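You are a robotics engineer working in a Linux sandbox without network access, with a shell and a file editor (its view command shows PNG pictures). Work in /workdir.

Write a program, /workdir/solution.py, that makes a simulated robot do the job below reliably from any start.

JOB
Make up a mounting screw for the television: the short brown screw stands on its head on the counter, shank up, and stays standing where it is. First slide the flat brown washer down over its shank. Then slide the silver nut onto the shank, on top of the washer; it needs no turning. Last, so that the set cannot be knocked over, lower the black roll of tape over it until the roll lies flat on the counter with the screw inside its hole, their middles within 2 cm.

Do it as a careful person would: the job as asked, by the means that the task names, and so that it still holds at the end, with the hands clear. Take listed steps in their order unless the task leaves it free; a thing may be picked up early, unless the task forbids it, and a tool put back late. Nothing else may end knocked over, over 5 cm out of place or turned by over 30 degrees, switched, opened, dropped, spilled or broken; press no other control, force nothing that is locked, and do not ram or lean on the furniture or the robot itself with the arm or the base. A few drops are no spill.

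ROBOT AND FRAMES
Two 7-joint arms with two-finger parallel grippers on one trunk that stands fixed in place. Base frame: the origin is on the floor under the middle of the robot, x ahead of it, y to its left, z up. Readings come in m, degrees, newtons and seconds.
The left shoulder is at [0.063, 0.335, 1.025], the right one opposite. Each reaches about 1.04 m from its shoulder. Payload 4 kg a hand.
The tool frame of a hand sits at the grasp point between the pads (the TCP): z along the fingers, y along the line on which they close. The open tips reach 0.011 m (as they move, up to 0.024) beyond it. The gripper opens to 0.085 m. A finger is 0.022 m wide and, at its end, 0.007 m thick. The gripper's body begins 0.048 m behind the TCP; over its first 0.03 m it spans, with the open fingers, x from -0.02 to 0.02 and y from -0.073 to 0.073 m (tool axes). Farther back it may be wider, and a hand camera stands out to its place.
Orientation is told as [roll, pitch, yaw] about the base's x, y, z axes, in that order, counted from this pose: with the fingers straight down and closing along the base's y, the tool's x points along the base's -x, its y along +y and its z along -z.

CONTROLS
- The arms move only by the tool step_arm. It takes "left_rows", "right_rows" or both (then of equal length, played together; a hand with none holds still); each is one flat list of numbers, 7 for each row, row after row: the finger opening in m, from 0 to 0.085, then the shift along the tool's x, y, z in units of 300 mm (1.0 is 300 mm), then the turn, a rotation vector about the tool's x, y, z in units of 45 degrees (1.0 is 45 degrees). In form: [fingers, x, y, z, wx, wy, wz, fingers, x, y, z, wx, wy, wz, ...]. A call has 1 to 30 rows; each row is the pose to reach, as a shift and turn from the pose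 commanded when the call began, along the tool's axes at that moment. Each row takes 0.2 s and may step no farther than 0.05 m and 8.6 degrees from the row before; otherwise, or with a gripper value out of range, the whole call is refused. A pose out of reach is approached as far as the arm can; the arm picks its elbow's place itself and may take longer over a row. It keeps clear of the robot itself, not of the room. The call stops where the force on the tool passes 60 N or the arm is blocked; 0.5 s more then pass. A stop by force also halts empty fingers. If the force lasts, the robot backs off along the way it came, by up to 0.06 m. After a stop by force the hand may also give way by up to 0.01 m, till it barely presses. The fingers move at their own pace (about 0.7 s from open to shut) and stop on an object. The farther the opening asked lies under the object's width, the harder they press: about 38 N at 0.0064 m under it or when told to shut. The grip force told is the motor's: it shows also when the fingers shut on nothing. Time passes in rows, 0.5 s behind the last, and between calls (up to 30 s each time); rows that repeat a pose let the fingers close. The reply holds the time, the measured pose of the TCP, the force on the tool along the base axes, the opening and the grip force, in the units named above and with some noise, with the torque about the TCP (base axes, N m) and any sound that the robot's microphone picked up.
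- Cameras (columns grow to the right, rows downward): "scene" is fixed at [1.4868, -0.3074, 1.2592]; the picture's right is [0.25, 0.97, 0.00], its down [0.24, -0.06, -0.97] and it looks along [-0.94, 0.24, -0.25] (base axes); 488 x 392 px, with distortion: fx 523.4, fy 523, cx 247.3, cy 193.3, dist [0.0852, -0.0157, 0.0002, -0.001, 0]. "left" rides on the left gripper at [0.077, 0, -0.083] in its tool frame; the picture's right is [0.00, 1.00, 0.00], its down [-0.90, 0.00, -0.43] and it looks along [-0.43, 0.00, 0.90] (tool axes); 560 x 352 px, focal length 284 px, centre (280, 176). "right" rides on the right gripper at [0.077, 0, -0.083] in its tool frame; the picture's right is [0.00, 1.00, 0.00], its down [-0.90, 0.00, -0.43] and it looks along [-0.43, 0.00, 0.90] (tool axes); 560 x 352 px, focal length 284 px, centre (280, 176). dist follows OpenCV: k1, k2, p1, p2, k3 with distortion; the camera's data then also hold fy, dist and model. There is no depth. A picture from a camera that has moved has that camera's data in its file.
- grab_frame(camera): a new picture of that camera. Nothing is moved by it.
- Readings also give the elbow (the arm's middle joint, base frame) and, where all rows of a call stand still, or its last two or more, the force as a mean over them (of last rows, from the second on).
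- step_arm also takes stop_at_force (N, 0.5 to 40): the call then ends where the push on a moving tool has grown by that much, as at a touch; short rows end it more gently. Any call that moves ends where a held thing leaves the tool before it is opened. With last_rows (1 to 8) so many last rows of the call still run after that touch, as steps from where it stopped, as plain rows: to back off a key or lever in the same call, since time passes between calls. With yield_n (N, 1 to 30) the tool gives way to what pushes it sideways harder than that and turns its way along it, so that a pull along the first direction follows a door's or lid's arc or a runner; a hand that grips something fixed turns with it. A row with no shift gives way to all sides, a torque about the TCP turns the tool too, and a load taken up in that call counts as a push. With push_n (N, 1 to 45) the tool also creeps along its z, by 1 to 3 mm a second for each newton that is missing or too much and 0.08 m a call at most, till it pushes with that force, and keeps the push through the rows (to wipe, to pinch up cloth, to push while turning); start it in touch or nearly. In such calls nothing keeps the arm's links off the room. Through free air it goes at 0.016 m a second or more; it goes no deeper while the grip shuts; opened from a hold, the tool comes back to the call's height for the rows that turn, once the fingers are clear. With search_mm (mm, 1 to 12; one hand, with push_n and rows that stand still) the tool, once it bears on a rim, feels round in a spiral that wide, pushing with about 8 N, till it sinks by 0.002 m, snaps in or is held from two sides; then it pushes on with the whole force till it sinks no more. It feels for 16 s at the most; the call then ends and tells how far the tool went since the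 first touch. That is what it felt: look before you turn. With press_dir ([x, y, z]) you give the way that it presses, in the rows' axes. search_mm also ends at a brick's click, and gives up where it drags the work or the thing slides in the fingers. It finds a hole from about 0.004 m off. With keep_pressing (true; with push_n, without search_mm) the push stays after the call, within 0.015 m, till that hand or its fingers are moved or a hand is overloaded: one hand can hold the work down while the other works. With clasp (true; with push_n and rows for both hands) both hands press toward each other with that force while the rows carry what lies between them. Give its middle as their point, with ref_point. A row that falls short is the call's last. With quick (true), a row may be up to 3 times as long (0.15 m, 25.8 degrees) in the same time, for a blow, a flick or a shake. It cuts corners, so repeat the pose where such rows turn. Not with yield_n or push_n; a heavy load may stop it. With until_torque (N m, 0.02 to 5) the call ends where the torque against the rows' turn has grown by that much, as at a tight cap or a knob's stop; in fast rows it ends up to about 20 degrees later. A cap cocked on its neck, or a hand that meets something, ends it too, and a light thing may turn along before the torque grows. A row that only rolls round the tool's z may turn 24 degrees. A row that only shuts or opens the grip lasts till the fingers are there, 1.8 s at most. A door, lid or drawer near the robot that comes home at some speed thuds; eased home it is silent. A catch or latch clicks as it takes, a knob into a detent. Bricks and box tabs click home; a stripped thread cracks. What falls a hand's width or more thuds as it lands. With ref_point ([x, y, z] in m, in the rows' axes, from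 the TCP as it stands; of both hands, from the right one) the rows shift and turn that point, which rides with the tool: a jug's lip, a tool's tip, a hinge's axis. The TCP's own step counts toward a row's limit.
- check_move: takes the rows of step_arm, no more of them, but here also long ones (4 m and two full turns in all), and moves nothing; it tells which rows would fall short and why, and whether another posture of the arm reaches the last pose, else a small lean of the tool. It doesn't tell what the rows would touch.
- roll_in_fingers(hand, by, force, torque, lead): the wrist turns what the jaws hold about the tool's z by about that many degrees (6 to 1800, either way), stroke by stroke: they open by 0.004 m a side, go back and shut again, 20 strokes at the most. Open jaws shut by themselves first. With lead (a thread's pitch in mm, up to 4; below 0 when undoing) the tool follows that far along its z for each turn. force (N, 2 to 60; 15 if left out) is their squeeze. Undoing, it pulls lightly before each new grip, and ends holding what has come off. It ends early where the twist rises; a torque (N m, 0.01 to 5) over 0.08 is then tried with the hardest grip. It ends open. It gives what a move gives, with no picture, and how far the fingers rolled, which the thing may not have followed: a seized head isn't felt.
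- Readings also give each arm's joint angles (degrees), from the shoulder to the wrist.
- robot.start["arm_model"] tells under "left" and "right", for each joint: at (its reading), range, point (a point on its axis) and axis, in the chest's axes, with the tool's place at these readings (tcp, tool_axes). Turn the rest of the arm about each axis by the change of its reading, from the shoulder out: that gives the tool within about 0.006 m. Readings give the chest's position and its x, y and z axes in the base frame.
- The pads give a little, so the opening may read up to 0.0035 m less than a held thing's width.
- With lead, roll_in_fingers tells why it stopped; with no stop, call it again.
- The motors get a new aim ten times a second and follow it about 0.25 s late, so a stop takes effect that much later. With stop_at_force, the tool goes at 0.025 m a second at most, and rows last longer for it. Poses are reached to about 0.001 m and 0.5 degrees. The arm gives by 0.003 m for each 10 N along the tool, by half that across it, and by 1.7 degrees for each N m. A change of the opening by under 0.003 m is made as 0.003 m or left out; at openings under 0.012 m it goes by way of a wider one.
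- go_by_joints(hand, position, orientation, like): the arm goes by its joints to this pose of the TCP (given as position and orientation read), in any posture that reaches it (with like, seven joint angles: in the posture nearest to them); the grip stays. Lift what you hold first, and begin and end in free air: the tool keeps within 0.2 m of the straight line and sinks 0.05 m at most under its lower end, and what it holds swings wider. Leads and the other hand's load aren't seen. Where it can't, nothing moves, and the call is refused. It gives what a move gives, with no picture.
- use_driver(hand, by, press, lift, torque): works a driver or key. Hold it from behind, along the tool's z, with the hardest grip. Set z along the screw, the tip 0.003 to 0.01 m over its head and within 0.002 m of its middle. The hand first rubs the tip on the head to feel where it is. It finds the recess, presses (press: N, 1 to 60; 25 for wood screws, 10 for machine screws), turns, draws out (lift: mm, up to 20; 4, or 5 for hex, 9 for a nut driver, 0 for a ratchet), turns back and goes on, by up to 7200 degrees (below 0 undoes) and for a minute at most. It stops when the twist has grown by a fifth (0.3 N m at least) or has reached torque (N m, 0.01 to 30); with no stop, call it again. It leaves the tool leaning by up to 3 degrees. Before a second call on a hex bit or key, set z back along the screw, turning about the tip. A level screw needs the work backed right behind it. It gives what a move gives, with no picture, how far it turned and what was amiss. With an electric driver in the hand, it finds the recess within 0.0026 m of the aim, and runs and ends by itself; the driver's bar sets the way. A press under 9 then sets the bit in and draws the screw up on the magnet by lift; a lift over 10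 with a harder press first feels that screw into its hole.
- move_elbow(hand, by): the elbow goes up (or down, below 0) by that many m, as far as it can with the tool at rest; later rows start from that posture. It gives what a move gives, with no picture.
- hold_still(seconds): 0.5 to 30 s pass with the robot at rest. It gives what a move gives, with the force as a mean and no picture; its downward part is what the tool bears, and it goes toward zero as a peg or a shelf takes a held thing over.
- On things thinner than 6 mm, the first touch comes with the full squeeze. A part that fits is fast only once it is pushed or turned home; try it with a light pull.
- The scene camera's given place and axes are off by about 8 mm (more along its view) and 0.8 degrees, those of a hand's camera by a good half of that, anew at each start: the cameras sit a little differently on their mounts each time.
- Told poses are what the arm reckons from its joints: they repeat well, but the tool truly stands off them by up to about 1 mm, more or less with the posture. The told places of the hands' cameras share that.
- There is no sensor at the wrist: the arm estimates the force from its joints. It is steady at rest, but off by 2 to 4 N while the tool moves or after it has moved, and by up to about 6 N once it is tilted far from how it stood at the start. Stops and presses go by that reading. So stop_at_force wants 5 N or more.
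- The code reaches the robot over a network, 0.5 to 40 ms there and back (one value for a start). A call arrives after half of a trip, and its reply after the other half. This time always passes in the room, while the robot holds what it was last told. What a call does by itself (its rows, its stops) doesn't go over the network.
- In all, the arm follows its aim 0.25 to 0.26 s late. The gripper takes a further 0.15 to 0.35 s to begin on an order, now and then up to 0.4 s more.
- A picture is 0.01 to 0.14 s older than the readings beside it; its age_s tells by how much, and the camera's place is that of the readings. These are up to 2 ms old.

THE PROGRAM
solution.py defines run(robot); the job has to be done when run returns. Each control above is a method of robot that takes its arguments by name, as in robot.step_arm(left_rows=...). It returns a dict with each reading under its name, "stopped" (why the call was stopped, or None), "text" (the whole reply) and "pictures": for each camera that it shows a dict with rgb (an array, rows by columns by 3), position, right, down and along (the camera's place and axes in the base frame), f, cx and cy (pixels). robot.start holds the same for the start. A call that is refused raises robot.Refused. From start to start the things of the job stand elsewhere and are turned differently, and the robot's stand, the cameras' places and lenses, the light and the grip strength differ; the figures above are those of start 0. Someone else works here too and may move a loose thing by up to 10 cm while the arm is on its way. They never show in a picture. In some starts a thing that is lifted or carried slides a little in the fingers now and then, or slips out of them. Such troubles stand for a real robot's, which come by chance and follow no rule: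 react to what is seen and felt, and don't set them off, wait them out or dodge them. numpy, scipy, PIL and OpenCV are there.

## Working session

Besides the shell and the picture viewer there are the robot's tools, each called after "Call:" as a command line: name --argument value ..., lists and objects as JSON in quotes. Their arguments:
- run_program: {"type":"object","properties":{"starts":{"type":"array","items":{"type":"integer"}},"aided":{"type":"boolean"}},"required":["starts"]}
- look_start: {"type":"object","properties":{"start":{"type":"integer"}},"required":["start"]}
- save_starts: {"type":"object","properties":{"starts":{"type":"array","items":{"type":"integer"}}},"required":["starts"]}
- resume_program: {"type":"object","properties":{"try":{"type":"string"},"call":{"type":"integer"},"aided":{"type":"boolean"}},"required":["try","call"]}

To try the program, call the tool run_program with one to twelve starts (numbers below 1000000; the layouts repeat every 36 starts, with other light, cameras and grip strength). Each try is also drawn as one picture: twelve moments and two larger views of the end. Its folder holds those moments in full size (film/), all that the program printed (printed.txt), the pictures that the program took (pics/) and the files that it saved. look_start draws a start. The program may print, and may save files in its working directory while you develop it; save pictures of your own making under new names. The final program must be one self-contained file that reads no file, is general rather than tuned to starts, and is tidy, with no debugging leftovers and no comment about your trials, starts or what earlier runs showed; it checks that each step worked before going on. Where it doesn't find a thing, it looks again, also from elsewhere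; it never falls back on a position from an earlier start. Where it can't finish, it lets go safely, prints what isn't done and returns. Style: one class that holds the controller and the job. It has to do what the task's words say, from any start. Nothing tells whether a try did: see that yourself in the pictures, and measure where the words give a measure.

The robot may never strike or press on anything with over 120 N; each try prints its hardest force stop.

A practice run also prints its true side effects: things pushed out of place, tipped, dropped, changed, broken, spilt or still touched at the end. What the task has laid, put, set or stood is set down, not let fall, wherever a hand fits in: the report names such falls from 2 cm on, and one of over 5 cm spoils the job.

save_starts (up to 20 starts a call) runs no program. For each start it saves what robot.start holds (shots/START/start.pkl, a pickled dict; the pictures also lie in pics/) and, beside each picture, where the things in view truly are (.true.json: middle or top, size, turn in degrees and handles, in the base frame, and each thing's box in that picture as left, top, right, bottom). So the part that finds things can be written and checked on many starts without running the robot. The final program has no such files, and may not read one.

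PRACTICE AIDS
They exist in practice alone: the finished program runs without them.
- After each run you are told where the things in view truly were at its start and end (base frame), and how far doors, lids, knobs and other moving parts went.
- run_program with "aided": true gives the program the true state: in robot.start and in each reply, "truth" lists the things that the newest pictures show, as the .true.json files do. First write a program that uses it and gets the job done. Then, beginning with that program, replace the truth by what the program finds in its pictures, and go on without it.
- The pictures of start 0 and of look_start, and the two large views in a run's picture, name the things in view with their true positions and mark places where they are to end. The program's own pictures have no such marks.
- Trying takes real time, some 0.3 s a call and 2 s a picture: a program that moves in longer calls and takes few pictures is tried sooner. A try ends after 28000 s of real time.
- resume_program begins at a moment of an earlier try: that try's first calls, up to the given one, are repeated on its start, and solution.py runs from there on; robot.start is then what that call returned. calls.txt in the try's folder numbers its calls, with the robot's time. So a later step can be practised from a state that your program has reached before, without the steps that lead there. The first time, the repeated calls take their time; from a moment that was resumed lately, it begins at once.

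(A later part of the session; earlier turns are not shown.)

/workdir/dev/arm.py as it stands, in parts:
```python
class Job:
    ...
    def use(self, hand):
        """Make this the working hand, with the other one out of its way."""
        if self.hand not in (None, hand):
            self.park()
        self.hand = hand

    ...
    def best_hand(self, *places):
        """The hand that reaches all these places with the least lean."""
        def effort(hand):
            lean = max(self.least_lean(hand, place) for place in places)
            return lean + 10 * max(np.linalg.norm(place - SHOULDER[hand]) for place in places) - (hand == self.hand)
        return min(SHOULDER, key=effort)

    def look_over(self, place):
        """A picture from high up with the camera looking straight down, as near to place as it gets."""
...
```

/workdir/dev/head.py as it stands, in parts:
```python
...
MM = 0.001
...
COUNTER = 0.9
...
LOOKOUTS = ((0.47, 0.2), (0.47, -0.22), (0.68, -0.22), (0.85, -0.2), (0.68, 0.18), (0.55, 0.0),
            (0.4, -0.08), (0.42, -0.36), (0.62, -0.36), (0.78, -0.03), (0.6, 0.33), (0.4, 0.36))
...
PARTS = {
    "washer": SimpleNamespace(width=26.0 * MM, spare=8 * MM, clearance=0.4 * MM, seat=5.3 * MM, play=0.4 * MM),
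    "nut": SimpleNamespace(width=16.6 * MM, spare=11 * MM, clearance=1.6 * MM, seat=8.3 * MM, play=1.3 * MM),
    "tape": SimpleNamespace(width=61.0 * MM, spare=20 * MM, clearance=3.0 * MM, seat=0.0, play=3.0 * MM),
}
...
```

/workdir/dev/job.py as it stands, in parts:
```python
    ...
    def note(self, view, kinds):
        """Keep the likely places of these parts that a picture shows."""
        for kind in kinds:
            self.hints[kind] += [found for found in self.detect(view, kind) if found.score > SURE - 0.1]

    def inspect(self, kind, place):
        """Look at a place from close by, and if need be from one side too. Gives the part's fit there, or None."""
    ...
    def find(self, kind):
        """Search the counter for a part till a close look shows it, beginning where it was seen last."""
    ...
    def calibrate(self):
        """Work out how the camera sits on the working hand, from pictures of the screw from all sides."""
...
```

```bash
cd /workdir && cat build.sh && cat dev/head.py && cat dev/arm.py
```

```text
#!/bin/bash
cd /workdir; cat dev/head.py dev/arm.py dev/vision.py dev/job.py > solution.py
[ "$1" = debug ] && cat dev/debug.py >> solution.py
python3 -c "import solution" && wc -l solution.py
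"""Slide a washer and a nut onto a standing screw, then lay a roll of tape round it."""
from types import SimpleNamespace

import cv2
import numpy as np
from scipy.optimize import least_squares
from scipy.spatial.transform import Rotation

MM = 0.001
UP = np.array([0.0, 0.0, 1.0])

# The robot.
SHOULDER = {"left": np.array([0.063, 0.335, 1.025]), "right": np.array([0.063, -0.335, 1.025])}
SPAN = (0.28, 0.715)  # usable distance from the shoulder to the wrist
WRIST = 0.309  # from the wrist to the TCP
OPEN = 0.085
FINGER_SIDE = 11 * MM
TOUCH = 5  # N
PARK = np.array([0.27, 0.42, 1.18])
MOUNT_PLACE = np.array([0.077, 0.0, -0.0825])
MOUNT_AXES = np.array([[0.0, 1.0, 0.0], [-0.9028, 0.0, -0.43], [-0.43, 0.0, 0.9028]]).T
BLEED = 0.1  # px; how much an edge in a picture tends to creep toward its dark side

# The work.
COUNTER = 0.9
PARTS_AREA = ((0.28, -0.5), (0.8, 0.5))
TAPE_AREA = ((0.3, -0.5), (1.05, 0.45))
LOOKOUTS = ((0.47, 0.2), (0.47, -0.22), (0.68, -0.22), (0.85, -0.2), (0.68, 0.18), (0.55, 0.0),
            (0.4, -0.08), (0.42, -0.36), (0.62, -0.36), (0.78, -0.03), (0.6, 0.33), (0.4, 0.36))
WORK_HEIGHT = 62 * MM  # of the TCP over the counter, where the fingers clear all that lies there
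SHANK_TOP = 21.7 * MM
CARRY_HEIGHT = 28 * MM  # of a carried part's underside
RADIUS = {"screw": 10.5 * MM, "washer": 13.2 * MM, "stack": 13.2 * MM, "nut": 9.0 * MM, "tape": 31.0 * MM}
LOBES = {"screw": 10, "washer": 10, "stack": 10, "nut": 6, "tape": 1}
# width: across the grip; spare: extra opening round it; clearance: of the finger tips over the counter;
# seat: height of its underside at the end; play: between its hole and what goes through that.
PARTS = {
    "washer": SimpleNamespace(width=26.0 * MM, spare=8 * MM, clearance=0.4 * MM, seat=5.3 * MM, play=0.4 * MM),
    "nut": SimpleNamespace(width=16.6 * MM, spare=11 * MM, clearance=1.6 * MM, seat=8.3 * MM, play=1.3 * MM),
    "tape": SimpleNamespace(width=61.0 * MM, spare=20 * MM, clearance=3.0 * MM, seat=0.0, play=3.0 * MM),
}
SURE = 0.6  # the score from which a fit is believed
GRASPS = 8  # for each part
THREADINGS = 12  # for each grasp


class Job:
    """The controller of the two arms and the job that they do."""

    def __init__(self, robot):
        self.robot = robot
        self.state = dict(robot.start)
        self.aim = {hand: self.pose(hand) for hand in SHOULDER}
        self.grip = dict.fromkeys(SHOULDER, OPEN)
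        self.mount = {hand: np.zeros(6) for hand in SHOULDER}
        self.calibrated = set()
        self.hand = None
        self.held = None
        self.base = "screw"  # becomes "stack" once the washer hides the screw's head
        self.places = {}
        self.hints = {kind: [] for kind in RADIUS}

    # ------------------------------------------------------------------ arms

    @staticmethod
    def turn(axis, degrees):
        return Rotation.from_euler(axis, degrees, degrees=True).as_matrix()

    @staticmethod
    def bearing(vector):
        return np.degrees(np.arctan2(vector[1], vector[0]))

    @staticmethod
    def tip(opening):
        """How far the finger tips reach beyond the TCP; they swing on links."""
        return np.sqrt(0.057 ** 2 - (opening / 2 - 6 * MM) ** 2) - 32.8 * MM

    def attitude(self, heading, lean=0.0):
        """Tool axes with the camera toward heading and the fingers leaning out that way (degrees)."""
        return self.turn("z", heading) @ self.turn("y", -lean) @ np.diag([1.0, -1.0, -1.0])

    def pose(self, hand):
        axes = Rotation.from_euler("xyz", self.state[hand + "_orientation"], degrees=True).as_matrix()
        return np.array(self.state[hand + "_position"]), axes @ np.diag([-1.0, 1.0, -1.0])

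    def reaches(self, hand, place, heading, lean):
        wrist = place + WORK_HEIGHT * UP - WRIST * self.attitude(heading, lean)[:, 2]
        return SPAN[0] < np.linalg.norm(wrist - SHOULDER[hand]) < SPAN[1]

    def least_lean(self, hand, place, swing=0.0):
        """The least lean at which the hand can work at place, heading swing degrees off its arm's line."""
        heading = self.bearing(place - SHOULDER[hand]) + swing
        return next((lean for lean in range(0, 70, 2) if self.reaches(hand, place, heading, lean)), 90)

    def move(self, place=None, axes=None, grip=None, speed=0.2, feel=False, rest=0):
        """Take the working hand straight to a pose; with feel, only till it touches. Tells why it stopped."""
        hand = self.hand
        start, start_axes = self.aim[hand]
        place = start if place is None else np.array(place, float)
        axes = start_axes if axes is None else axes
        self.grip[hand] = self.grip[hand] if grip is None else grip
        shift = start_axes.T @ (place - start)
        twist = Rotation.from_matrix(start_axes.T @ axes).as_rotvec(degrees=True)
        count = max(np.linalg.norm(shift) / (0.2 * speed), np.linalg.norm(twist) / 8)
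        count = int(np.clip(np.ceil(count), 1, 30 - rest))
        shares = np.r_[np.arange(1, count + 1) / count, np.ones(rest)]
        rows = [float(x) for share in shares for x in (self.grip[hand], *shift * share / 0.3, *twist * share / 45)]
        options = {"stop_at_force": TOUCH} if feel else {}
        self.state.update(self.robot.step_arm(**{hand + "_rows": rows}, **options))
        stopped = self.state["stopped"]
        reached, reached_axes = self.pose(hand)
        if stopped and "row's line" in stopped:
            share = np.clip((reached - start) @ (place - start) / max(shift @ shift, 1e-12), 0, 1)
            place = start + share * (place - start)
            axes = start_axes @ Rotation.from_rotvec(twist * share, degrees=True).as_matrix()
        elif stopped or np.linalg.norm(reached - place) > 4 * MM:
            place, axes = reached, reached_axes
        else:
            place = place + 0.3 * (reached - place)
        self.aim[hand] = place, axes
        if self.held and (stopped and "left the tool" in stopped or not self.grips(self.held.kind)):
            self.places[self.held.kind] = np.r_[self.held_pose()[0][:2], COUNTER]
            self.held = None
            raise RuntimeError("it slipped out of the fingers")
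        return stopped

    def grips(self, kind):
        return abs(self.state[self.hand + "_width"] - PARTS[kind].width) < 3.5 * MM

    def rise(self, height):
        """Go straight up till the tool is that high over the counter."""
        place = self.aim[self.hand][0]
        if place[2] < COUNTER + height - 2 * MM:
            self.move(np.r_[place[:2], COUNTER + height], speed=0.1)

    def park(self):
        self.rise(WORK_HEIGHT)
        place = PARK * np.array([1, np.sign(SHOULDER[self.hand][1]), 1])
        self.move(place, self.attitude(self.bearing(place - SHOULDER[self.hand])), grip=OPEN)

    def use(self, hand):
        """Make this the working hand, with the other one out of its way."""
        if self.hand not in (None, hand):
            self.park()
        self.hand = hand

    def get_ready(self):
        """Park both hands with the elbows up and the wrists in the middle of their range."""
        for self.hand, shoulder in SHOULDER.items():
            side = np.sign(shoulder[1])
            place = PARK * np.array([1, side, 1]) + 0.04 * UP
            heading = self.bearing(place - shoulder)
            self.rise(place[2] - COUNTER)
            self.move(place)
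            self.state.update(self.robot.go_by_joints(
                hand=self.hand, position=place.tolist(), orientation=[0.0, 0.0, float(heading % 360 - 180)],
                like=[float(-side * heading), 0.0, 0.0, 80.0, 0.0, 100.0, 0.0]))
            self.aim[self.hand] = self.pose(self.hand)
        self.hand = None

    def look(self):
        self.state.update(self.robot.hold_still(seconds=0.5))
        picture = self.robot.grab_frame(camera=self.hand)["pictures"][self.hand]
        return self.make_view(self.hand, picture, *self.pose(self.hand), self.state[self.hand + "_width"])

    def best_hand(self, *places):
        """The hand that reaches all these places with the least lean."""
        def effort(hand):
            lean = max(self.least_lean(hand, place) for place in places)
            return lean + 10 * max(np.linalg.norm(place - SHOULDER[hand]) for place in places) - (hand == self.hand)
        return min(SHOULDER, key=effort)

    def look_over(self, place):
        """A picture from high up with the camera looking straight down, as near to place as it gets."""
        self.use(self.best_hand(place))
        self.rise(WORK_HEIGHT)
        shoulder = SHOULDER[self.hand]
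        heading = self.bearing(place - shoulder)
        distance = np.clip(np.linalg.norm((place - shoulder)[:2]) - 0.04, 0.36, 0.74)
        spot = shoulder + self.turn("z", heading) @ [distance, 0, COUNTER + 0.16 - shoulder[2]]
        self.move(spot, self.attitude(heading, 25), grip=OPEN)
        return self.look()

    def look_at(self, place, swing=0.0):
        """A picture from close by, with place between the open fingers."""
        self.rise(WORK_HEIGHT)
        lean = min(self.least_lean(self.hand, place), 60)
        axes = self.attitude(self.bearing(place - SHOULDER[self.hand]), lean) @ self.turn("z", swing)
        self.move(place + axes[:, 2] * WORK_HEIGHT / axes[2, 2], axes, grip=OPEN)
        return self.look()
```

```bash
cd /workdir && cat dev/vision.py
```

```text
    # ------------------------------------------------------------------ pictures

    def make_view(self, hand, picture, place, axes, gap):
        """Bundle a hand camera's picture with the pose and the opening that the tool had for it."""
        image = cv2.GaussianBlur(picture["rgb"].astype(np.float32), (0, 0), 0.6)
        red, blue = image[::4, ::4, 0], image[::4, ::4, 2]
        bright = red >= np.median(red)
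        return SimpleNamespace(
            hand=hand, image=image, place=place, axes=axes, gap=gap, f=picture["f"],
            centre=np.array([picture["cx"], picture["cy"]]) - 0.5,
            tint=float(np.median(blue[bright] / (red[bright] + 1))))

    def camera(self, view, mount=None):
        """Place and axes of the camera; mount is its shift (m) and turn (rad) on the hand."""
        mount = self.mount[view.hand] if mount is None else mount
        return (view.place + view.axes @ (MOUNT_PLACE + mount[:3]),
                view.axes @ MOUNT_AXES @ Rotation.from_rotvec(mount[3:]).as_matrix())

    def project(self, view, points):
        eye, axes = self.camera(view)
        local = (points - eye) @ axes
        return local[..., :2] / np.maximum(local[..., 2:], 1e-3) * view.f + view.centre

    def in_sight(self, view, points):
        """Which points lie within the picture and not behind a finger."""
        pixels = self.project(view, points)
        seen = ((pixels > 3) & (pixels < np.array(view.image.shape[1::-1]) - 4)).all(-1)
        eye = MOUNT_PLACE + self.mount[view.hand][:3]
        rays = (points - view.place) @ view.axes - eye
        for side in (FINGER_SIDE, 0.0, -FINGER_SIDE):
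            share = np.minimum((eye[0] - side) / np.maximum(-rays[..., :1], 1e-6), 1)
            x, y, z = np.moveaxis(eye + share * rays, -1, 0)
            beyond = np.abs(y) - view.gap / 2
            seen &= (x > FINGER_SIDE + MM) | (z > self.tip(view.gap) + 2 * MM) | (beyond < -MM) | (beyond > 0.03)
        return seen

    @staticmethod
    def sample(image, pixels):
        flat = pixels.reshape(-1, pixels.shape[-2], 2).astype(np.float32)
        colours = cv2.remap(image, flat, None, cv2.INTER_LINEAR, borderMode=cv2.BORDER_REPLICATE)
        return colours.reshape(pixels.shape[:-1] + (3,))

    @staticmethod
    def model(kind, eye, tint):
        """The edges that a part shows to an eye, in mm from the middle of its underside.

        Each is (points, which of them show, the colour change on crossing outward).
        """
        angle = np.arange(90) * 2 * np.pi / 90
        bearing = np.arctan2(eye[1], eye[0])
        facing, aside = np.cos(angle - bearing), np.abs(np.sin(angle - bearing))
        everywhere = np.ones(angle.size, bool)
        off_brown = np.array([-0.35 * tint, 0.0, 1.0]) * 2.3
        off_grey = np.array([tint, 0.0, -1.0]) * 3.0
        lighter = np.full(3, 0.4)

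        def ring(radius, near, far):
            wall_shows = facing * np.hypot(eye[0], eye[1]) > radius
            return np.c_[radius * np.cos(angle), radius * np.sin(angle), np.where(wall_shows, near, far)]

        def not_behind(radius, half_width):
            return (facing > 0) | (radius * aside > half_width)

        def shank():
            side = np.array([-np.sin(bearing), np.cos(bearing), 0.0]) * 2.5
            rise = np.linspace(8.0, 20.5, 14)[:, None] * UP
            for points in (rise[::-1] - side, rise + side):
                behind = points + (points - eye) * ((points[:, 2] - 5.33) / (eye[2] - points[:, 2]))[:, None]
                yield points, np.hypot(behind[:, 0], behind[:, 1]) > 11.5, off_brown

        rim = 13.16 + 0.305 * np.cos(10 * angle)
        if kind == "washer":
            return [(ring(rim, 0.4, 1.8), everywhere, off_brown),
                    (ring(2.8, 2.5, 0.5)[::3], (aside < 0.8)[::3], -off_brown)]
        if kind == "stack":
            return [(ring(rim, 0.4, 1.8) + UP * PARTS["washer"].seat / MM, not_behind(rim, 8.0), off_brown)]
        if kind == "screw":
            head = 10.46 + 0.23 * np.cos(10 * angle)
            return [(ring(head, 3.76, 5.33), not_behind(head, 4.0), off_brown), *shank()]
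        if kind == "nut":
            return [(ring(8.3, 7.6, 7.6), everywhere, off_grey), (ring(4.1, 8.0, 8.0), everywhere, lighter)]
        return [(ring(31.0, 0.5, 19.0), everywhere, lighter), (ring(20.45, 19.0, 19.0), everywhere, -lighter)]

    def trace(self, view, kind, place, axes):
        """The model's edge points in sight, with their pixels, normals and colour changes; None if few are."""
        eye = axes.T @ (self.camera(view)[0] - place) / MM
        rows = []
        for points, shown, change in self.model(kind, eye, view.tint):
            pixels = self.project(view, place + points * MM @ axes.T)
            along = np.gradient(pixels, axis=0)
            normals = np.c_[-along[:, 1], along[:, 0]] / (np.hypot(*along.T)[:, None] + 1e-9)
            rows.append(np.c_[points * MM, pixels, normals, np.tile(change, (len(points), 1))][shown])
        rows = np.vstack(rows)
        seen = self.in_sight(view, place + rows[:, :3] @ axes.T)
        return np.split(rows[seen], [3, 5, 7], axis=1) if seen.mean() > 0.55 else None

    def contrast(self, view, pixels, normals, change):
        """The colour step across the normals, and the same measured against the brightness there."""
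        outer = self.sample(view.image, pixels + 0.75 * normals)
        inner = self.sample(view.image, pixels - 0.75 * normals)
        step = ((outer - inner) * change).sum(-1)
        return step, step / ((outer + inner).mean(-1) / 2 + 20)

    def merit(self, view, pixels, normals, change):
        return np.tanh(self.contrast(view, pixels, normals, change)[1] / 0.25).mean(-1)

    def find_edges(self, view, pixels, normals, change, reach):
        """For each model point, how far along its normal the picture's edge lies, and how strong it is."""
        offsets = np.arange(-reach - 0.5, reach + 0.51, 0.25)
        step, strength = self.contrast(view, pixels + offsets[:, None, None] * normals, normals, change)
        columns = np.arange(len(pixels))
        best = np.argmax((strength * (1 - 0.3 * (offsets[:, None] / reach) ** 2))[1:-1], axis=0) + 1
        for _ in range(3):
            climb = np.argmax([step[best + k, columns] for k in (-1, 0, 1)], axis=0) - 1
            best = np.clip(best + climb, 1, len(offsets) - 2)
        low, top, high = (step[best + k, columns] for k in (-1, 0, 1))
        between = np.clip((high - low) / (2 * np.maximum(2 * top - low - high, 1e-6)), -1, 1)
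        return offsets[best] + 0.25 * between, strength[best, columns]

    def search(self, view, kind, place, axes, window, depth):
        """The best place for a model on a grid within window, and within depth up or down."""
        edges = self.trace(view, kind, place, axes)
        if not edges:
            return place
        pixels, normals, change = (column[::2] for column in edges[1:])
        eye = self.camera(view)[0]
        scale = view.f / np.linalg.norm(place - eye)
        stride = min(1.2 * MM, 1.2 / scale)
        steps = np.arange(-(window // stride), window // stride + 1) * stride
        places = place + np.stack(np.meshgrid(steps, steps, 0.0), -1).reshape(-1, 3)
        zoom_step = 1.5 / (RADIUS[kind] * scale)
        count = round(depth / (eye[2] - place[2]) / zoom_step)
        zooms = 1 + np.arange(-count, count + 1) * zoom_step
        middles, outline = self.project(view, places)[:, None], pixels - self.project(view, place)
        merits = np.array([self.merit(view, middles + outline * zoom, normals, change) for zoom in zooms])
        zoom, spot = np.unravel_index(np.argmax(merits), merits.shape)
        return eye + (places[spot] - eye) / zooms[zoom]

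    def fit(self, view, kind, place, axes=np.eye(3), window=4 * MM, depth=0.0, tilt=0.0):
        """Fit a part's model to a picture, starting within window of place.

        It may also rise or sink by about depth (m) and tip by about tilt (rad).
        The score is the share of its edges that were found.
        """
        result = SimpleNamespace(kind=kind, view=view, place=place, axes=axes, score=0.0)
        place = self.search(view, kind, place, axes, window, depth)
        scale = view.f / np.linalg.norm(place - self.camera(view)[0])
        freedom = np.array([1.0, 1.0, depth, tilt, tilt, 1.0, BLEED])
        total = np.zeros(7)
        for stage, reach in enumerate((3.0, 2.0, 1.5, 1.25, 1.0, 2.0)):
            if stage == 1 and LOBES[kind] == 10:
                turns = [axes @ self.turn("z", 360 / LOBES[kind] * k / 8) for k in range(8)]
                traces = [self.trace(view, kind, place, turned) for turned in turns]
                axes = turns[np.argmax([self.merit(view, *edges[1:]) if edges else -1 for edges in traces])]
            edges = self.trace(view, kind, place, axes)
            if not edges:
                return result
            points, pixels, normals, change = edges
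            darker = -np.sign(change.sum(1))
            offset, strength = self.find_edges(
                view, pixels + (darker * total[6] * BLEED)[:, None] * normals, normals, change, reach)
            hits = np.clip(strength / 0.06 - 0.5, 0, 1) * (np.abs(offset) < 0.5 + 0.2 * MM * scale)
            found = SimpleNamespace(kind=kind, view=view, place=place, axes=axes, score=float(hits.mean()))
            arms = points @ axes.T
            motions = [np.broadcast_to(a, arms.shape) for a in np.eye(3)] + [np.cross(a, arms) for a in np.eye(3)]
            slopes = [((self.project(view, place + arms + 1e-5 * m) - pixels) * normals).sum(1) / 1e-5 for m in motions]
            slopes = np.array(slopes + [darker]).T * freedom
            step = np.zeros(7)
            for _ in range(4):
                weight = np.clip(strength / 0.2, 0, 1) / (1 + ((offset - slopes @ step) / (0.3 * reach)) ** 2) ** 2
                weighted = slopes.T * weight
                step = np.linalg.solve(weighted @ slopes + np.eye(7), weighted @ offset - total)
            total += step
            place = place + (step * freedom)[:3]
            axes = Rotation.from_rotvec((step * freedom)[3:6]).as_matrix() @ axes
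        return found

    def candidates(self, view, kind):
        """Places on the counter where the picture shows a spot of the part's colour and size."""
        eye, axes = self.camera(view)
        extent = min(1.4 * (eye[2] - COUNTER), 0.45)
        middle = eye + axes[:, 2] * (COUNTER - eye[2]) / axes[2, 2]
        steps = np.arange(-extent, extent, RADIUS[kind] / 10)
        level = COUNTER + {"screw": 5, "stack": 7, "washer": 1, "nut": 8, "tape": 15}[kind] * MM
        grid = np.stack(np.broadcast_arrays(middle[0] + steps[:, None], middle[1] + steps, level), -1)
        top = self.sample(view.image, self.project(view, grid))
        ground = cv2.medianBlur(np.clip(top, 0, 255).astype(np.uint8), 55).astype(np.float32)
        red, _, blue = np.moveaxis(np.log((top + 8) / (ground + 8)), -1, 0)
        distance = np.hypot(*np.mgrid[-17:18, -17:18])

        def mean(image, inner, outer):
            band = (distance >= inner) & (distance < outer)
            return cv2.filter2D(image, -1, band / band.sum())

        if kind == "nut":
            look = np.clip((blue - red) / 0.2, -1, 1)
        elif kind == "tape":
            look = np.clip(-red / 0.7, 0, 1) - np.clip((red - blue) / 0.3, 0, 1)
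        else:
            look = np.minimum(np.clip(-blue / 0.6, 0, 1), np.clip((red - blue) / 0.15, 0, 1))
        response = mean(look, {"tape": 6.5, "stack": 6.5}.get(kind, 3), 9.5) - mean(np.abs(look), 12, 17)
        if kind == "nut":
            response = response / 2 + np.minimum(mean(blue, 5.5, 8.5) - mean(blue, 0, 3.5), 1) / 2
        response *= self.in_sight(view, grid)
        near, far = TAPE_AREA if kind == "tape" else PARTS_AREA
        response *= ((grid[..., :2] > near) & (grid[..., :2] < far)).all(-1)
        peaks = np.argwhere((response == cv2.dilate(response, np.ones((15, 15)))) & (response > 0.12))
        return [np.r_[grid[i, j, :2], COUNTER] for i, j in sorted(peaks, key=lambda p: -response[tuple(p)])[:5]]

    def fit_on_counter(self, view, kind, place, window):
        """Fit a part that lies on the counter; a fit at the wrong scale loses its score."""
        found = self.fit(view, kind, place, window=window, depth=2 * MM if view.hand in self.calibrated else 20 * MM)
        eye = self.camera(view)[0]
        found.score *= np.exp(-((found.place[2] - COUNTER) / (eye[2] - COUNTER) / 0.2) ** 6)
        if kind == "screw" and found.score > 0.3:
            beneath = eye + (found.place - eye) * (COUNTER - eye[2]) / (found.place[2] - eye[2])
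            found.score *= self.fit_on_counter(view, "washer", beneath, 5 * MM).score < 0.7
        found.place = np.r_[found.place[:2], COUNTER]
        return found

    def flats(self, found):
        """The direction that one of the part's flat sides faces, in degrees."""
        if found.kind != "nut":
            return self.bearing(found.axes[:, 0]) + 180 / LOBES[found.kind]
        # A streak on the nut's top runs to the middle of each side.
        angle = np.arange(120) * 2 * np.pi / 120
        circles = np.array([np.c_[r * np.cos(angle), r * np.sin(angle), np.full(120, 7.9)] for r in (5.5, 6.2, 6.9, 7.4)])
        shade = np.log(self.sample(found.view.image, self.project(found.view, found.place + circles * MM)) + 20)
        shade = shade.mean((0, 2))
        streaks = np.abs(2 * shade - np.roll(shade, 4) - np.roll(shade, -4))
        return np.degrees(np.angle(streaks @ np.exp(6j * angle))) / 6

    def detect(self, view, kind):
        """Fits of the part at the picture's candidates, the best first."""
        fits = [self.fit_on_counter(view, kind, place, 0.3 * RADIUS[kind]) for place in self.candidates(view, kind)]
        return sorted(fits, key=lambda found: -found.score)
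```

```bash
cd /workdir && cat dev/job.py && cat dev/debug.py
```

```text
    # ------------------------------------------------------------------ finding

    def note(self, view, kinds):
        """Keep the likely places of these parts that a picture shows."""
        for kind in kinds:
            self.hints[kind] += [found for found in self.detect(view, kind) if found.score > SURE - 0.1]

    def inspect(self, kind, place):
        """Look at a place from close by, and if need be from one side too. Gives the part's fit there, or None."""
        for swing in (0, 35):
            view = self.look_at(place, swing)
            found = self.fit_on_counter(view, kind, place, 18 * MM)
            if found.score > SURE:
                return found
            self.note(view, [kind])
            if found.score < 0.35:
                break
        return None

    def find(self, kind):
        """Search the counter for a part till a close look shows it, beginning where it was seen last."""
        lookouts = [np.r_[spot, COUNTER] for spot in LOOKOUTS]
        last = self.places.pop(kind, None)
        if last is not None:
            lookouts = [last] + sorted(lookouts, key=lambda spot: np.linalg.norm(spot - last))
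            self.hints[kind] = []
        screw = [] if kind == self.base else [self.places[self.base]]
        tried = screw * (kind != "tape")
        while True:
            while self.hints[kind]:
                self.hints[kind].sort(key=lambda found: found.score)
                hint = self.hints[kind].pop()
                if any(np.linalg.norm(hint.place - place) < 12 * MM for place in tried):
                    continue
                tried = tried + [hint.place] * (hint.score < 0.75)
                self.use(self.best_hand(hint.place, *screw))
                found = self.inspect(kind, hint.place)
                if found:
                    self.places[kind] = found.place
                    return found
                lookouts = [hint.place] * (hint.score > 0.75) + lookouts
            if not lookouts:
                raise LookupError(f"the {kind} is nowhere to be seen")
            self.note(self.look_over(lookouts.pop(0)), [kind] + [other for other in PARTS if other not in self.places])

    def calibrate(self):
        """Work out how the camera sits on the working hand, from pictures of the screw from all sides."""
        hand, place = self.hand, self.places[self.base]
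        heading = self.bearing(place - SHOULDER[hand])
        self.rise(WORK_HEIGHT)
        fits = []
        for swing, ahead, aside, above in ((0, 0, 0, 60), (-70, 0, 0, 0), (-70, -70, 0, 0), (0, -30, 60, 0),
                                           (0, -30, -60, 0), (70, -70, 0, 0), (70, 0, 0, 0), (0, 0, 0, 0)):
            spot = place + self.turn("z", heading + swing) @ [ahead, aside, above] * MM
            lean = self.least_lean(hand, spot)
            self.move(spot + (45 + lean) * MM * UP, self.attitude(heading, lean) @ self.turn("z", -swing), grip=OPEN)
            fits.append(self.fit(self.look(), self.base, place, window=18 * MM, depth=20 * MM))
        middle = 5.5 * MM * UP

        def errors(guess, good):
            misses = []
            for found in good:
                seen, expected = ((point + middle - eye) @ axes for point, (eye, axes) in (
                    (found.place, self.camera(found.view)), (np.r_[guess[6:], COUNTER], self.camera(found.view, guess[:6]))))
                misses += list((expected[:2] / expected[2] - seen[:2] / seen[2]) * found.view.f / 0.3)
            return np.r_[misses, guess[:3] / (6 * MM), guess[3:6] / 0.008]

        for _ in range(3):
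            good = [found for found in fits if found.score > SURE]
            solved = least_squares(errors, np.r_[self.mount[hand], place[:2]], x_scale=MM, loss="soft_l1", args=(good,))
            self.mount[hand], place = solved.x[:6], np.r_[solved.x[6:], COUNTER]
            fits = [self.fit(found.view, self.base, place, window=0) for found in fits]
        if sum(found.score > SURE and np.linalg.norm(found.place - place) < MM for found in fits) < 6:
            self.mount[hand] = np.zeros(6)
            self.find(self.base)
            raise RuntimeError("the pictures of the screw disagree")
        self.places[self.base] = place
        self.calibrated.add(hand)

    # ------------------------------------------------------------------ handling

    def stance(self, place, lean):
        """The heading nearest to the arm's line with which the hand works at place with that lean."""
        line = self.bearing(place - SHOULDER[self.hand])
        return next((line + swing for swing in (0, 20, -20, 40, -40, 60, -60)
                     if self.reaches(self.hand, place, line + swing, lean)), line)

    def plan_grasp(self, found):
        """Heading and lean that take a part by two flats, clear of the screw, and reach the screw as well."""
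        part, screw = PARTS[found.kind], self.places[self.base]
        line = self.bearing(found.place - SHOULDER[self.hand])
        pitch = 360 / LOBES[found.kind] if found.kind != "tape" else 15
        first = (self.flats(found) + 90 - line) % pitch if found.kind != "tape" else 0

        def lean_for(swing):
            return max(self.least_lean(self.hand, found.place, swing), self.least_lean(self.hand, screw))

        def effort(swing):
            x, y, _ = np.abs((screw - found.place) @ self.turn("z", line + swing))
            finger = np.array([FINGER_SIDE + 0.3 * MM * lean_for(swing), 6 * MM])
            room = np.linalg.norm(np.maximum(np.abs([x, y - (part.width + part.spare) / 2 - 6 * MM]) - finger, 0))
            return abs(swing) + 3 * lean_for(swing) + 30 * max(RADIUS[self.base] + 6 * MM - room, 0) / MM

        swing = min((swing for swing in np.arange(first - 180, 180, pitch) if abs(swing) < 110), key=effort)
        return line + swing, min(lean_for(swing), 68)

    def grasp_point(self, kind, place, heading, lean):
        """The TCP's place when the fingers grip a part with their lowest corners on the counter."""
        tips = self.turn("z", heading) @ [min(0.7 * lean, 6.5) * MM, 0, FINGER_SIDE * np.sin(np.radians(lean))]
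        return place + tips - self.attitude(heading, lean)[:, 2] * self.tip(PARTS[kind].width)

    def pick(self, kind):
        """Find a part, take it by its sides and lift it a little."""
        part = PARTS[kind]
        found = self.find(kind)
        if self.hand not in self.calibrated:
            self.calibrate()
            found = self.inspect(kind, found.place)
            if not found:
                raise RuntimeError("it is no longer where it was")
        heading, lean = self.plan_grasp(found)
        opening = part.width + part.spare
        self.move(self.grasp_point(kind, found.place, heading, lean) + CARRY_HEIGHT * UP,
                  self.attitude(heading, lean), grip=opening, rest=2)
        found = self.fit_on_counter(self.look(), kind, found.place, 6 * MM)
        if found.score < SURE:
            raise RuntimeError("it is no longer where it was")
        point = self.grasp_point(kind, found.place, heading, lean)
        growth = (self.tip(part.width) - self.tip(opening)) * np.cos(np.radians(lean))
        self.move(point + (6 * MM - growth) * UP, speed=0.025, feel=True)
        self.feel_down(point - (growth + 4 * MM) * UP)
        floor = self.pose(self.hand)[0][2] + growth
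        if abs(floor - point[2]) > 2.2 * MM:
            raise RuntimeError("the fingers did not come down on the counter")
        self.move(np.r_[point[:2], floor + part.clearance])
        self.move(grip=part.width - 8 * MM, rest=4)
        view = self.look()
        found = self.fit(view, kind, found.place, found.axes, window=5 * MM)
        if not self.grips(kind) or found.score < SURE - 0.1:
            self.move(grip=opening, rest=3)
            raise RuntimeError("the fingers did not take it")
        away = found.place - self.places[self.base]
        shift = away * max(RADIUS[kind] + 0.03 - np.linalg.norm(away), 0) / np.linalg.norm(away) * (kind != "tape")
        self.held = SimpleNamespace(kind=kind, home=found.place + shift, home_heading=heading, heading=heading, lean=lean)
        self.hold_as(found)
        if shift.any():
            self.carry(self.held.home + 2 * MM * UP, speed=0.03)
        self.carry(self.held.home + CARRY_HEIGHT * UP, speed=0.06)

    def feel_down(self, place):
        """Lower the hand slowly toward place till it touches; a stop that the next step passes was no touch."""
        self.move(place, speed=0.01, feel=True)

    def hold_as(self, found):
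        """Keep a fit of the held part as its pose in the hand."""
        self.held.place = found.view.axes.T @ (found.place - found.view.place)
        self.held.axes = found.view.axes.T @ found.axes

    def held_pose(self):
        place, axes = self.pose(self.hand)
        return place + axes @ self.held.place, axes @ self.held.axes

    def carry(self, target, **options):
        """Bring the middle of the held part's underside to target, with the part level."""
        axes = self.attitude(self.held.heading, self.held.lean)
        axes = Rotation.from_rotvec(np.cross(axes @ self.held.axes[:, 2], UP)).as_matrix() @ axes
        return self.move(target - axes @ self.held.place, axes, **options)

    def release(self):
        part = PARTS[self.held.kind]
        self.places[self.held.kind] = np.r_[self.held_pose()[0][:2], COUNTER]
        self.held = None
        self.move(grip=part.width + part.spare, rest=4)
        self.rise(WORK_HEIGHT)

    def put_back(self):
        """Set the held part down where it was taken from."""
        self.carry(np.r_[self.held_pose()[0][:2], COUNTER + CARRY_HEIGHT], speed=0.03)
        self.held.heading = self.held.home_heading
        self.carry(self.held.home + CARRY_HEIGHT * UP)
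        self.carry(self.held.home - 6 * MM * UP, speed=0.012, feel=True)
        self.release()

    def take_aim(self):
        """Hold the part just short of the screw and measure both in one picture. Gives the screw's place."""
        held, screw = self.held, self.places[self.base]
        held.heading = self.stance(screw, held.lean)
        self.carry(screw + self.turn("z", held.heading) @ [-RADIUS[held.kind] - 16 * MM, 0, CARRY_HEIGHT])
        view = self.look()
        found = self.fit(view, held.kind, *self.held_pose(), window=5 * MM, tilt=0.1)
        if found.score < SURE - 0.1 or found.axes[2, 2] < np.cos(np.radians(12)):
            raise RuntimeError("it has shifted in the fingers")
        self.hold_as(found)
        found = self.fit_on_counter(view, self.base, screw, 6 * MM)
        if found.score < SURE:
            self.put_back()
            self.find(self.base)
            raise RuntimeError("the screw is no longer where it was")
        self.places[self.base] = found.place
        return found.place

    def line_up(self, target):
        """Come down to just over the shank till the arm's readings put the part on target. Gives the aim for that."""
        aim = target.copy()
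        for approach in range(5):
            self.carry(aim + CARRY_HEIGHT * UP, speed=0.05)
            self.carry(aim + (SHANK_TOP + 1.5 * MM) * UP, speed=0.01)
            miss = (self.held_pose()[0] - target) * [1, 1, 0]
            if np.linalg.norm(miss) < PARTS[self.held.kind].play * (0.5 + 0.1 * approach) or approach == 4:
                break
            aim -= 0.4 * miss
        return aim

    def thread(self):
        """Lower the held part over the screw till it rests on its seat, and let go of it there."""
        part = PARTS[self.held.kind]
        for attempt in range(THREADINGS):
            screw = self.take_aim()
            # Later attempts spiral out round the measured place.
            spiral = self.turn("z", 137.5 * attempt) @ [0.6 * part.play * np.sqrt(max(attempt - 1, 0)), 0, 0]
            aim = self.line_up(screw + spiral)
            for _ in range(2):
                self.carry(aim + (part.seat - 3 * MM) * UP, speed=0.01, feel=True)
                height = self.held_pose()[0][2] - COUNTER
                if height < part.seat + 2.5 * MM:
                    self.release()
                    return
                if height > SHANK_TOP - 3 * MM:
                    self.held.place += 0.5 * (SHANK_TOP - height) * self.pose(self.hand)[1][2]
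                    break
            self.carry(aim + CARRY_HEIGHT * UP, speed=0.02)
        raise RuntimeError("it does not go over the shank")

    def is_seated(self, kind):
        """Whether a picture, from one side or another, shows the part level at its place round the screw."""
        part, screw = PARTS[kind], self.places[self.base]
        model, level = ("stack", 0.0) if kind == "washer" else (kind, part.seat)
        for swing in (0, 40, -40):
            view = self.look_at(screw, swing)
            found = self.fit(view, model, screw + level * UP, window=part.play + 3 * MM, tilt=0.1 * (kind == "tape"))
            if found.score > SURE and found.axes[2, 2] > np.cos(np.radians(4)):
                if np.linalg.norm((found.place - screw)[:2]) < part.play + 2.5 * MM:
                    return True
        return False

    # ------------------------------------------------------------------ the job

    def fit_part(self, kind):
        """Bring one part onto the screw, starting over after any mishap."""
        for _ in range(GRASPS):
            lifted = False
            try:
                self.pick(kind)
                lifted = True
                self.thread()
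            except RuntimeError as trouble:
                print(f"{kind}: {trouble}")
                if self.held:
                    self.put_back()
                self.rise(WORK_HEIGHT)
            near = kind in self.places and np.linalg.norm(self.places[kind] - self.places[self.base]) < 0.015
            if lifted and near and self.is_seated(kind):
                return
        raise LookupError(f"no way was found to bring the {kind} onto the screw")

    def work(self):
        for hand in SHOULDER:
            view = self.make_view(hand, self.robot.start["pictures"][hand], *self.pose(hand), OPEN)
            self.note(view, ["screw", *PARTS])
        self.get_ready()
        self.find("screw")
        for kind in PARTS:
            self.fit_part(kind)
            if kind == "washer":
                self.base = "stack"
                self.places["stack"] = self.places["washer"]
        self.park()


def run(robot):
    Job(robot).work()


import pickle,traceback
def run(robot):
    np.set_printoptions(suppress=True,precision=2,linewidth=220)
    j=Job(robot); views=[]; log=open('log.txt','w'); ctx=[]; last={}
    def L(*a): print(f"{j.state['t']:6.1f}",'  '*len(ctx),*a,file=log,flush=True)
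    gf=robot.grab_frame
    class R:
        start=robot.start; Refused=robot.Refused
        def __getattr__(s,n): return getattr(robot,n)
        def grab_frame(s,camera):
            r=gf(camera=camera); p,A=j.pose(camera)
            views.append(dict(r['pictures'][camera],p=p,R=A,hand=camera,width=j.state[camera+'_width'],truth=r.get('truth',[]),tag='/'.join(ctx),mount=j.mount[camera].copy(),held=j.held and dict(vars(j.held)),t=j.state['t']))
            T={t['name'].split()[-1]:(t['centre'],t.get('tilt')) for t in r.get('truth',[]) if t['name'].split()[-1] in RADIUS}
            ch={k:v for k,v in T.items() if last.get(k)!=v}; last.update(T)
            L('PIC',len(views)-1,camera,ch or ''); return r
    j.robot=R()
    def wrap(name,show=None,quiet=False):
        f=getattr(j,name)
        def g(*a,**k):
            if not quiet: L(name,*[x for x in a if isinstance(x,(str,np.ndarray))]); ctx.append(name)
            try: r=f(*a,**k)
            finally:
                if not quiet: ctx.pop()
            if show: show(r,*a,**k)
            return r
        setattr(j,name,g)
    for n in ('find','inspect','pick','take_aim','thread','put_back','release','look_over','park'): wrap(n)
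    wrap('is_seated',lambda r,*a:L('seated',r))
    wrap('calibrate',lambda r:L('mount',j.mount[j.hand][:3]*1000,np.degrees(j.mount[j.hand][3:]),j.places[j.base]*1000))
    wrap('plan_grasp',lambda r,f:L('grasp',j.hand,np.array(r),'flats',round(j.flats(f),1)),True)
    wrap('hold_as',lambda r,f:L('held',j.held.place*1000,'tilt',np.degrees(f.axes[:2,2]),'w',j.state[j.hand+'_width'],j.state[j.hand+'_grasp_force']),True)
    wrap('note',lambda r,v,ks:L('hints',{k:[(round(float(h.score),2),h.place[:2].round(3).tolist()) for h in j.hints[k]] for k in ks}),True)
    wrap('detect',quiet=True); det=j.detect; mute=[0]
    def det2(*a):
        mute[0]=1
        try: return det(*a)
        finally: mute[0]=0
    j.detect=det2
    wrap('fit',lambda r,*a,**k:mute[0] or L('fit',r.kind,r.place*1000,round(r.score,2)),True)
    def mv(r,place=None,*a,**k):
        h=j.hand
        if r or k.get('feel') or (j.held and k.get('speed')==.01) or (place is not None and np.linalg.norm(j.pose(h)[0]-place)>.003):
            L('move',(j.pose(h)[0]-place)*1000 if place is not None else '', 'part-screw' if j.held else '',(j.held_pose()[0]-j.places[j.base])*1000 if j.held else '',j.state[h+'_wrist_force'],(r or '')[:90])
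    wrap('move',mv,True)
    import builtins
    globals()['print']=lambda *a,**k:(builtins.print(*a,**k),None if k else L('***',*a))
    try: j.work()
    except Exception: traceback.print_exc(); L(traceback.format_exc())
    pickle.dump(views,open('frames.pkl','wb'))
```

```bash
cd /workdir && python3 - <<'EOF'
s=open('dev/job.py').read()
a=s.index('    def find(self, kind):'); b=s.index('    def calibrate(self):')
new='''    def find(self, kind):
        """Search the counter for a part till a close look shows it, beginning where it was seen last."""
        lookouts = [np.r_[spot, COUNTER] for spot in LOOKOUTS]
        last = self.places.pop(kind, None)
        if last is not None:
            lookouts = [last] + sorted(lookouts, key=lambda spot: np.linalg.norm(spot - last))
            self.hints[kind] = []
        screw = [] if kind == self.base else [self.places[self.base]]
        in_vain = []
        while True:
            hints = [hint for hint in self.hints[kind]
                     if sum(np.linalg.norm(hint.place - place) < 12 * MM for place in in_vain) <= (hint.score > CLEAR)]
            if hints and len(in_vain) < len(LOOKOUTS):
                hint = max(hints, key=lambda hint: hint.score)
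                self.hints[kind] = [other for other in hints if np.linalg.norm(other.place - hint.place) > 12 * MM]
                self.use(self.best_hand(hint.place, *screw))
                found = self.inspect(kind, hint.place)
                if found:
                    self.places[kind] = found.place
                    return found
                in_vain.append(hint.place)
                if hint.score > CLEAR:
                    lookouts.insert(0, hint.place)
            elif lookouts:
                self.note(self.look_over(lookouts.pop(0)), {kind, *(part for part in PARTS if part not in self.places)})
            else:
                raise LookupError(f"the {kind} is nowhere to be seen")

'''
open('dev/job.py','w').write(s[:a]+new+s[b:])
h=open('dev/head.py').read()
h=h.replace('SURE = 0.6  # the score from which a fit is believed\n','SURE = 0.6  # the score from which a fit is believed\nCLEAR = 0.75  # the score from which it leaves no doubt\n')
open('dev/head.py','w').write(h)
EOF
./build.sh debug
```

```text
763 solution.py
```

Call:
run_program --starts '[15,16,34]' --aided true

```text
start 15: the program ran to its end; ended at 152 s after 117 calls; force stops 0; side effects: none; picture: runs/011_start15/film.png
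truly, at the start (base frame, m): tube washer middle [0.607, 0.196, 0.901], turned -104.0 degrees; tube screw middle [0.535, 0.264, 0.911], turned -90.0 degrees; nut middle [0.529, -0.128, 0.904], turned -42.0 degrees; insulating tape middle [0.643, -0.105, 0.909], turned -157.0 degrees; counter front strip top [0.51, 0.075, 0.9], turned -90.0 degrees
truly, at the end (base frame, m): tube washer middle [0.535, 0.264, 0.908], turned -99.0 degrees; tube screw middle [0.535, 0.264, 0.911], turned -90.0 degrees; nut middle [0.534, 0.263, 0.913], turned -9.0 degrees; insulating tape middle [0.535, 0.264, 0.909], turned -129.0 degrees; counter front strip top [0.51, 0.075, 0.9], turned -90.0 degrees; enamel mug middle [0.47, -0.555, 0.94], turned 180.0 degrees; water bottle middle [0.59, -0.555, 1.006], turned -90.0 degrees

start 16: the program ran to its end; ended at 218 s after 187 calls; force stops 0; side effects: none; picture: runs/011_start16/film.png
truly, at the start (base frame, m): tube washer middle [0.532, -0.092, 0.901], turned -64.0 degrees; tube screw middle [0.448, -0.218, 0.911], turned -90.0 degrees; nut middle [0.386, -0.222, 0.904], turned 6.0 degrees; insulating tape middle [0.844, -0.104, 0.909], turned 0.0 degrees; counter front strip top [0.51, 0.025, 0.9], turned -90.0 degrees; lid middle [0.59, -0.605, 1.11], turned -90.0 degrees; enamel mug middle [0.47, -0.605, 0.94], turned 180.0 degrees; water bottle middle [0.59, -0.605, 1.006], turned -90.0 degrees
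truly, at the end (base frame, m): tube washer middle [0.446, -0.218, 0.921], turned -85.0 degrees; tube screw middle [0.448, -0.218, 0.911], turned -90.0 degrees; nut middle [0.386, -0.222, 0.904], turned 6.0 degrees; insulating tape middle [0.844, -0.104, 0.909], turned 0.0 degrees; counter front strip top [0.51, 0.025, 0.9], turned -90.0 degrees; enamel mug middle [0.47, -0.605, 0.94], turned 180.0 degrees; lid middle [0.59, -0.605, 1.11], turned -90.0 degrees; flat screwdriver middle [0.827, 0.387, 0.912], turned 32.0 degrees; water bottle middle [0.59, -0.605, 1.006], turned -90.0 degrees; kettle lid middle [0.478, -0.755, 1.037], turned 180.0 degrees; cross-head screwdriver middle [0.876, 0.28, 0.913], turned 16.0 degrees
washer: the fingers did not take it
washer: the fingers did not take it
washer: it slipped out of the fingers
Traceback (most recent call last):
  File "solution.py", line 761, in run
    try: j.work()
         ~~~~~~^^
  File "solution.py", line 704, in work
    self.fit_part(kind)
    ~~~~~~~~~~~~~^^^^^^
  File "solution.py", line 684, in fit_part
    self.pick(kind)
    ~~~~~~~~~^^^^^^
  File "solution.py", line 735, in g
    try: r=f(*a,**k)
           ~^^^^^^^^
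  File "solution.py", line 546, in pick
    found = self.find(kind)
  File "solution.py", line 735, in g
    try: r=f(*a,**k)
           ~^^^^^^^^
  File "solution.py", line 475, in find
    raise LookupError(f"the {kind} is nowhere to be seen")
LookupError: the washer is nowhere to be seen

start 34: the program ran to its end; ended at 323 s after 267 calls; force stops 0; side effects: none; picture: runs/011_start34/film.png
truly, at the start (base frame, m): tube washer middle [0.655, 0.059, 0.901], turned -133.0 degrees; tube screw middle [0.553, 0.162, 0.911], turned -90.0 degrees; nut middle [0.661, 0.003, 0.904], turned -128.0 degrees; insulating tape middle [0.927, -0.12, 0.909], turned 28.0 degrees; counter front strip top [0.56, 0.025, 0.9], turned -90.0 degrees
truly, at the end (base frame, m): tube washer middle [0.554, 0.161, 0.908], turned -109.0 degrees; tube screw middle [0.553, 0.161, 0.911], turned -90.0 degrees; nut middle [0.553, 0.161, 0.913], turned -76.0 degrees; insulating tape middle [0.554, 0.161, 0.909], turned 55.0 degrees; counter front strip top [0.56, 0.025, 0.9], turned -90.0 degrees
washer: it slipped out of the fingers
tape: the fingers did not take it
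tape: it slipped out of the fingers
tape: it slipped out of the fingers
```

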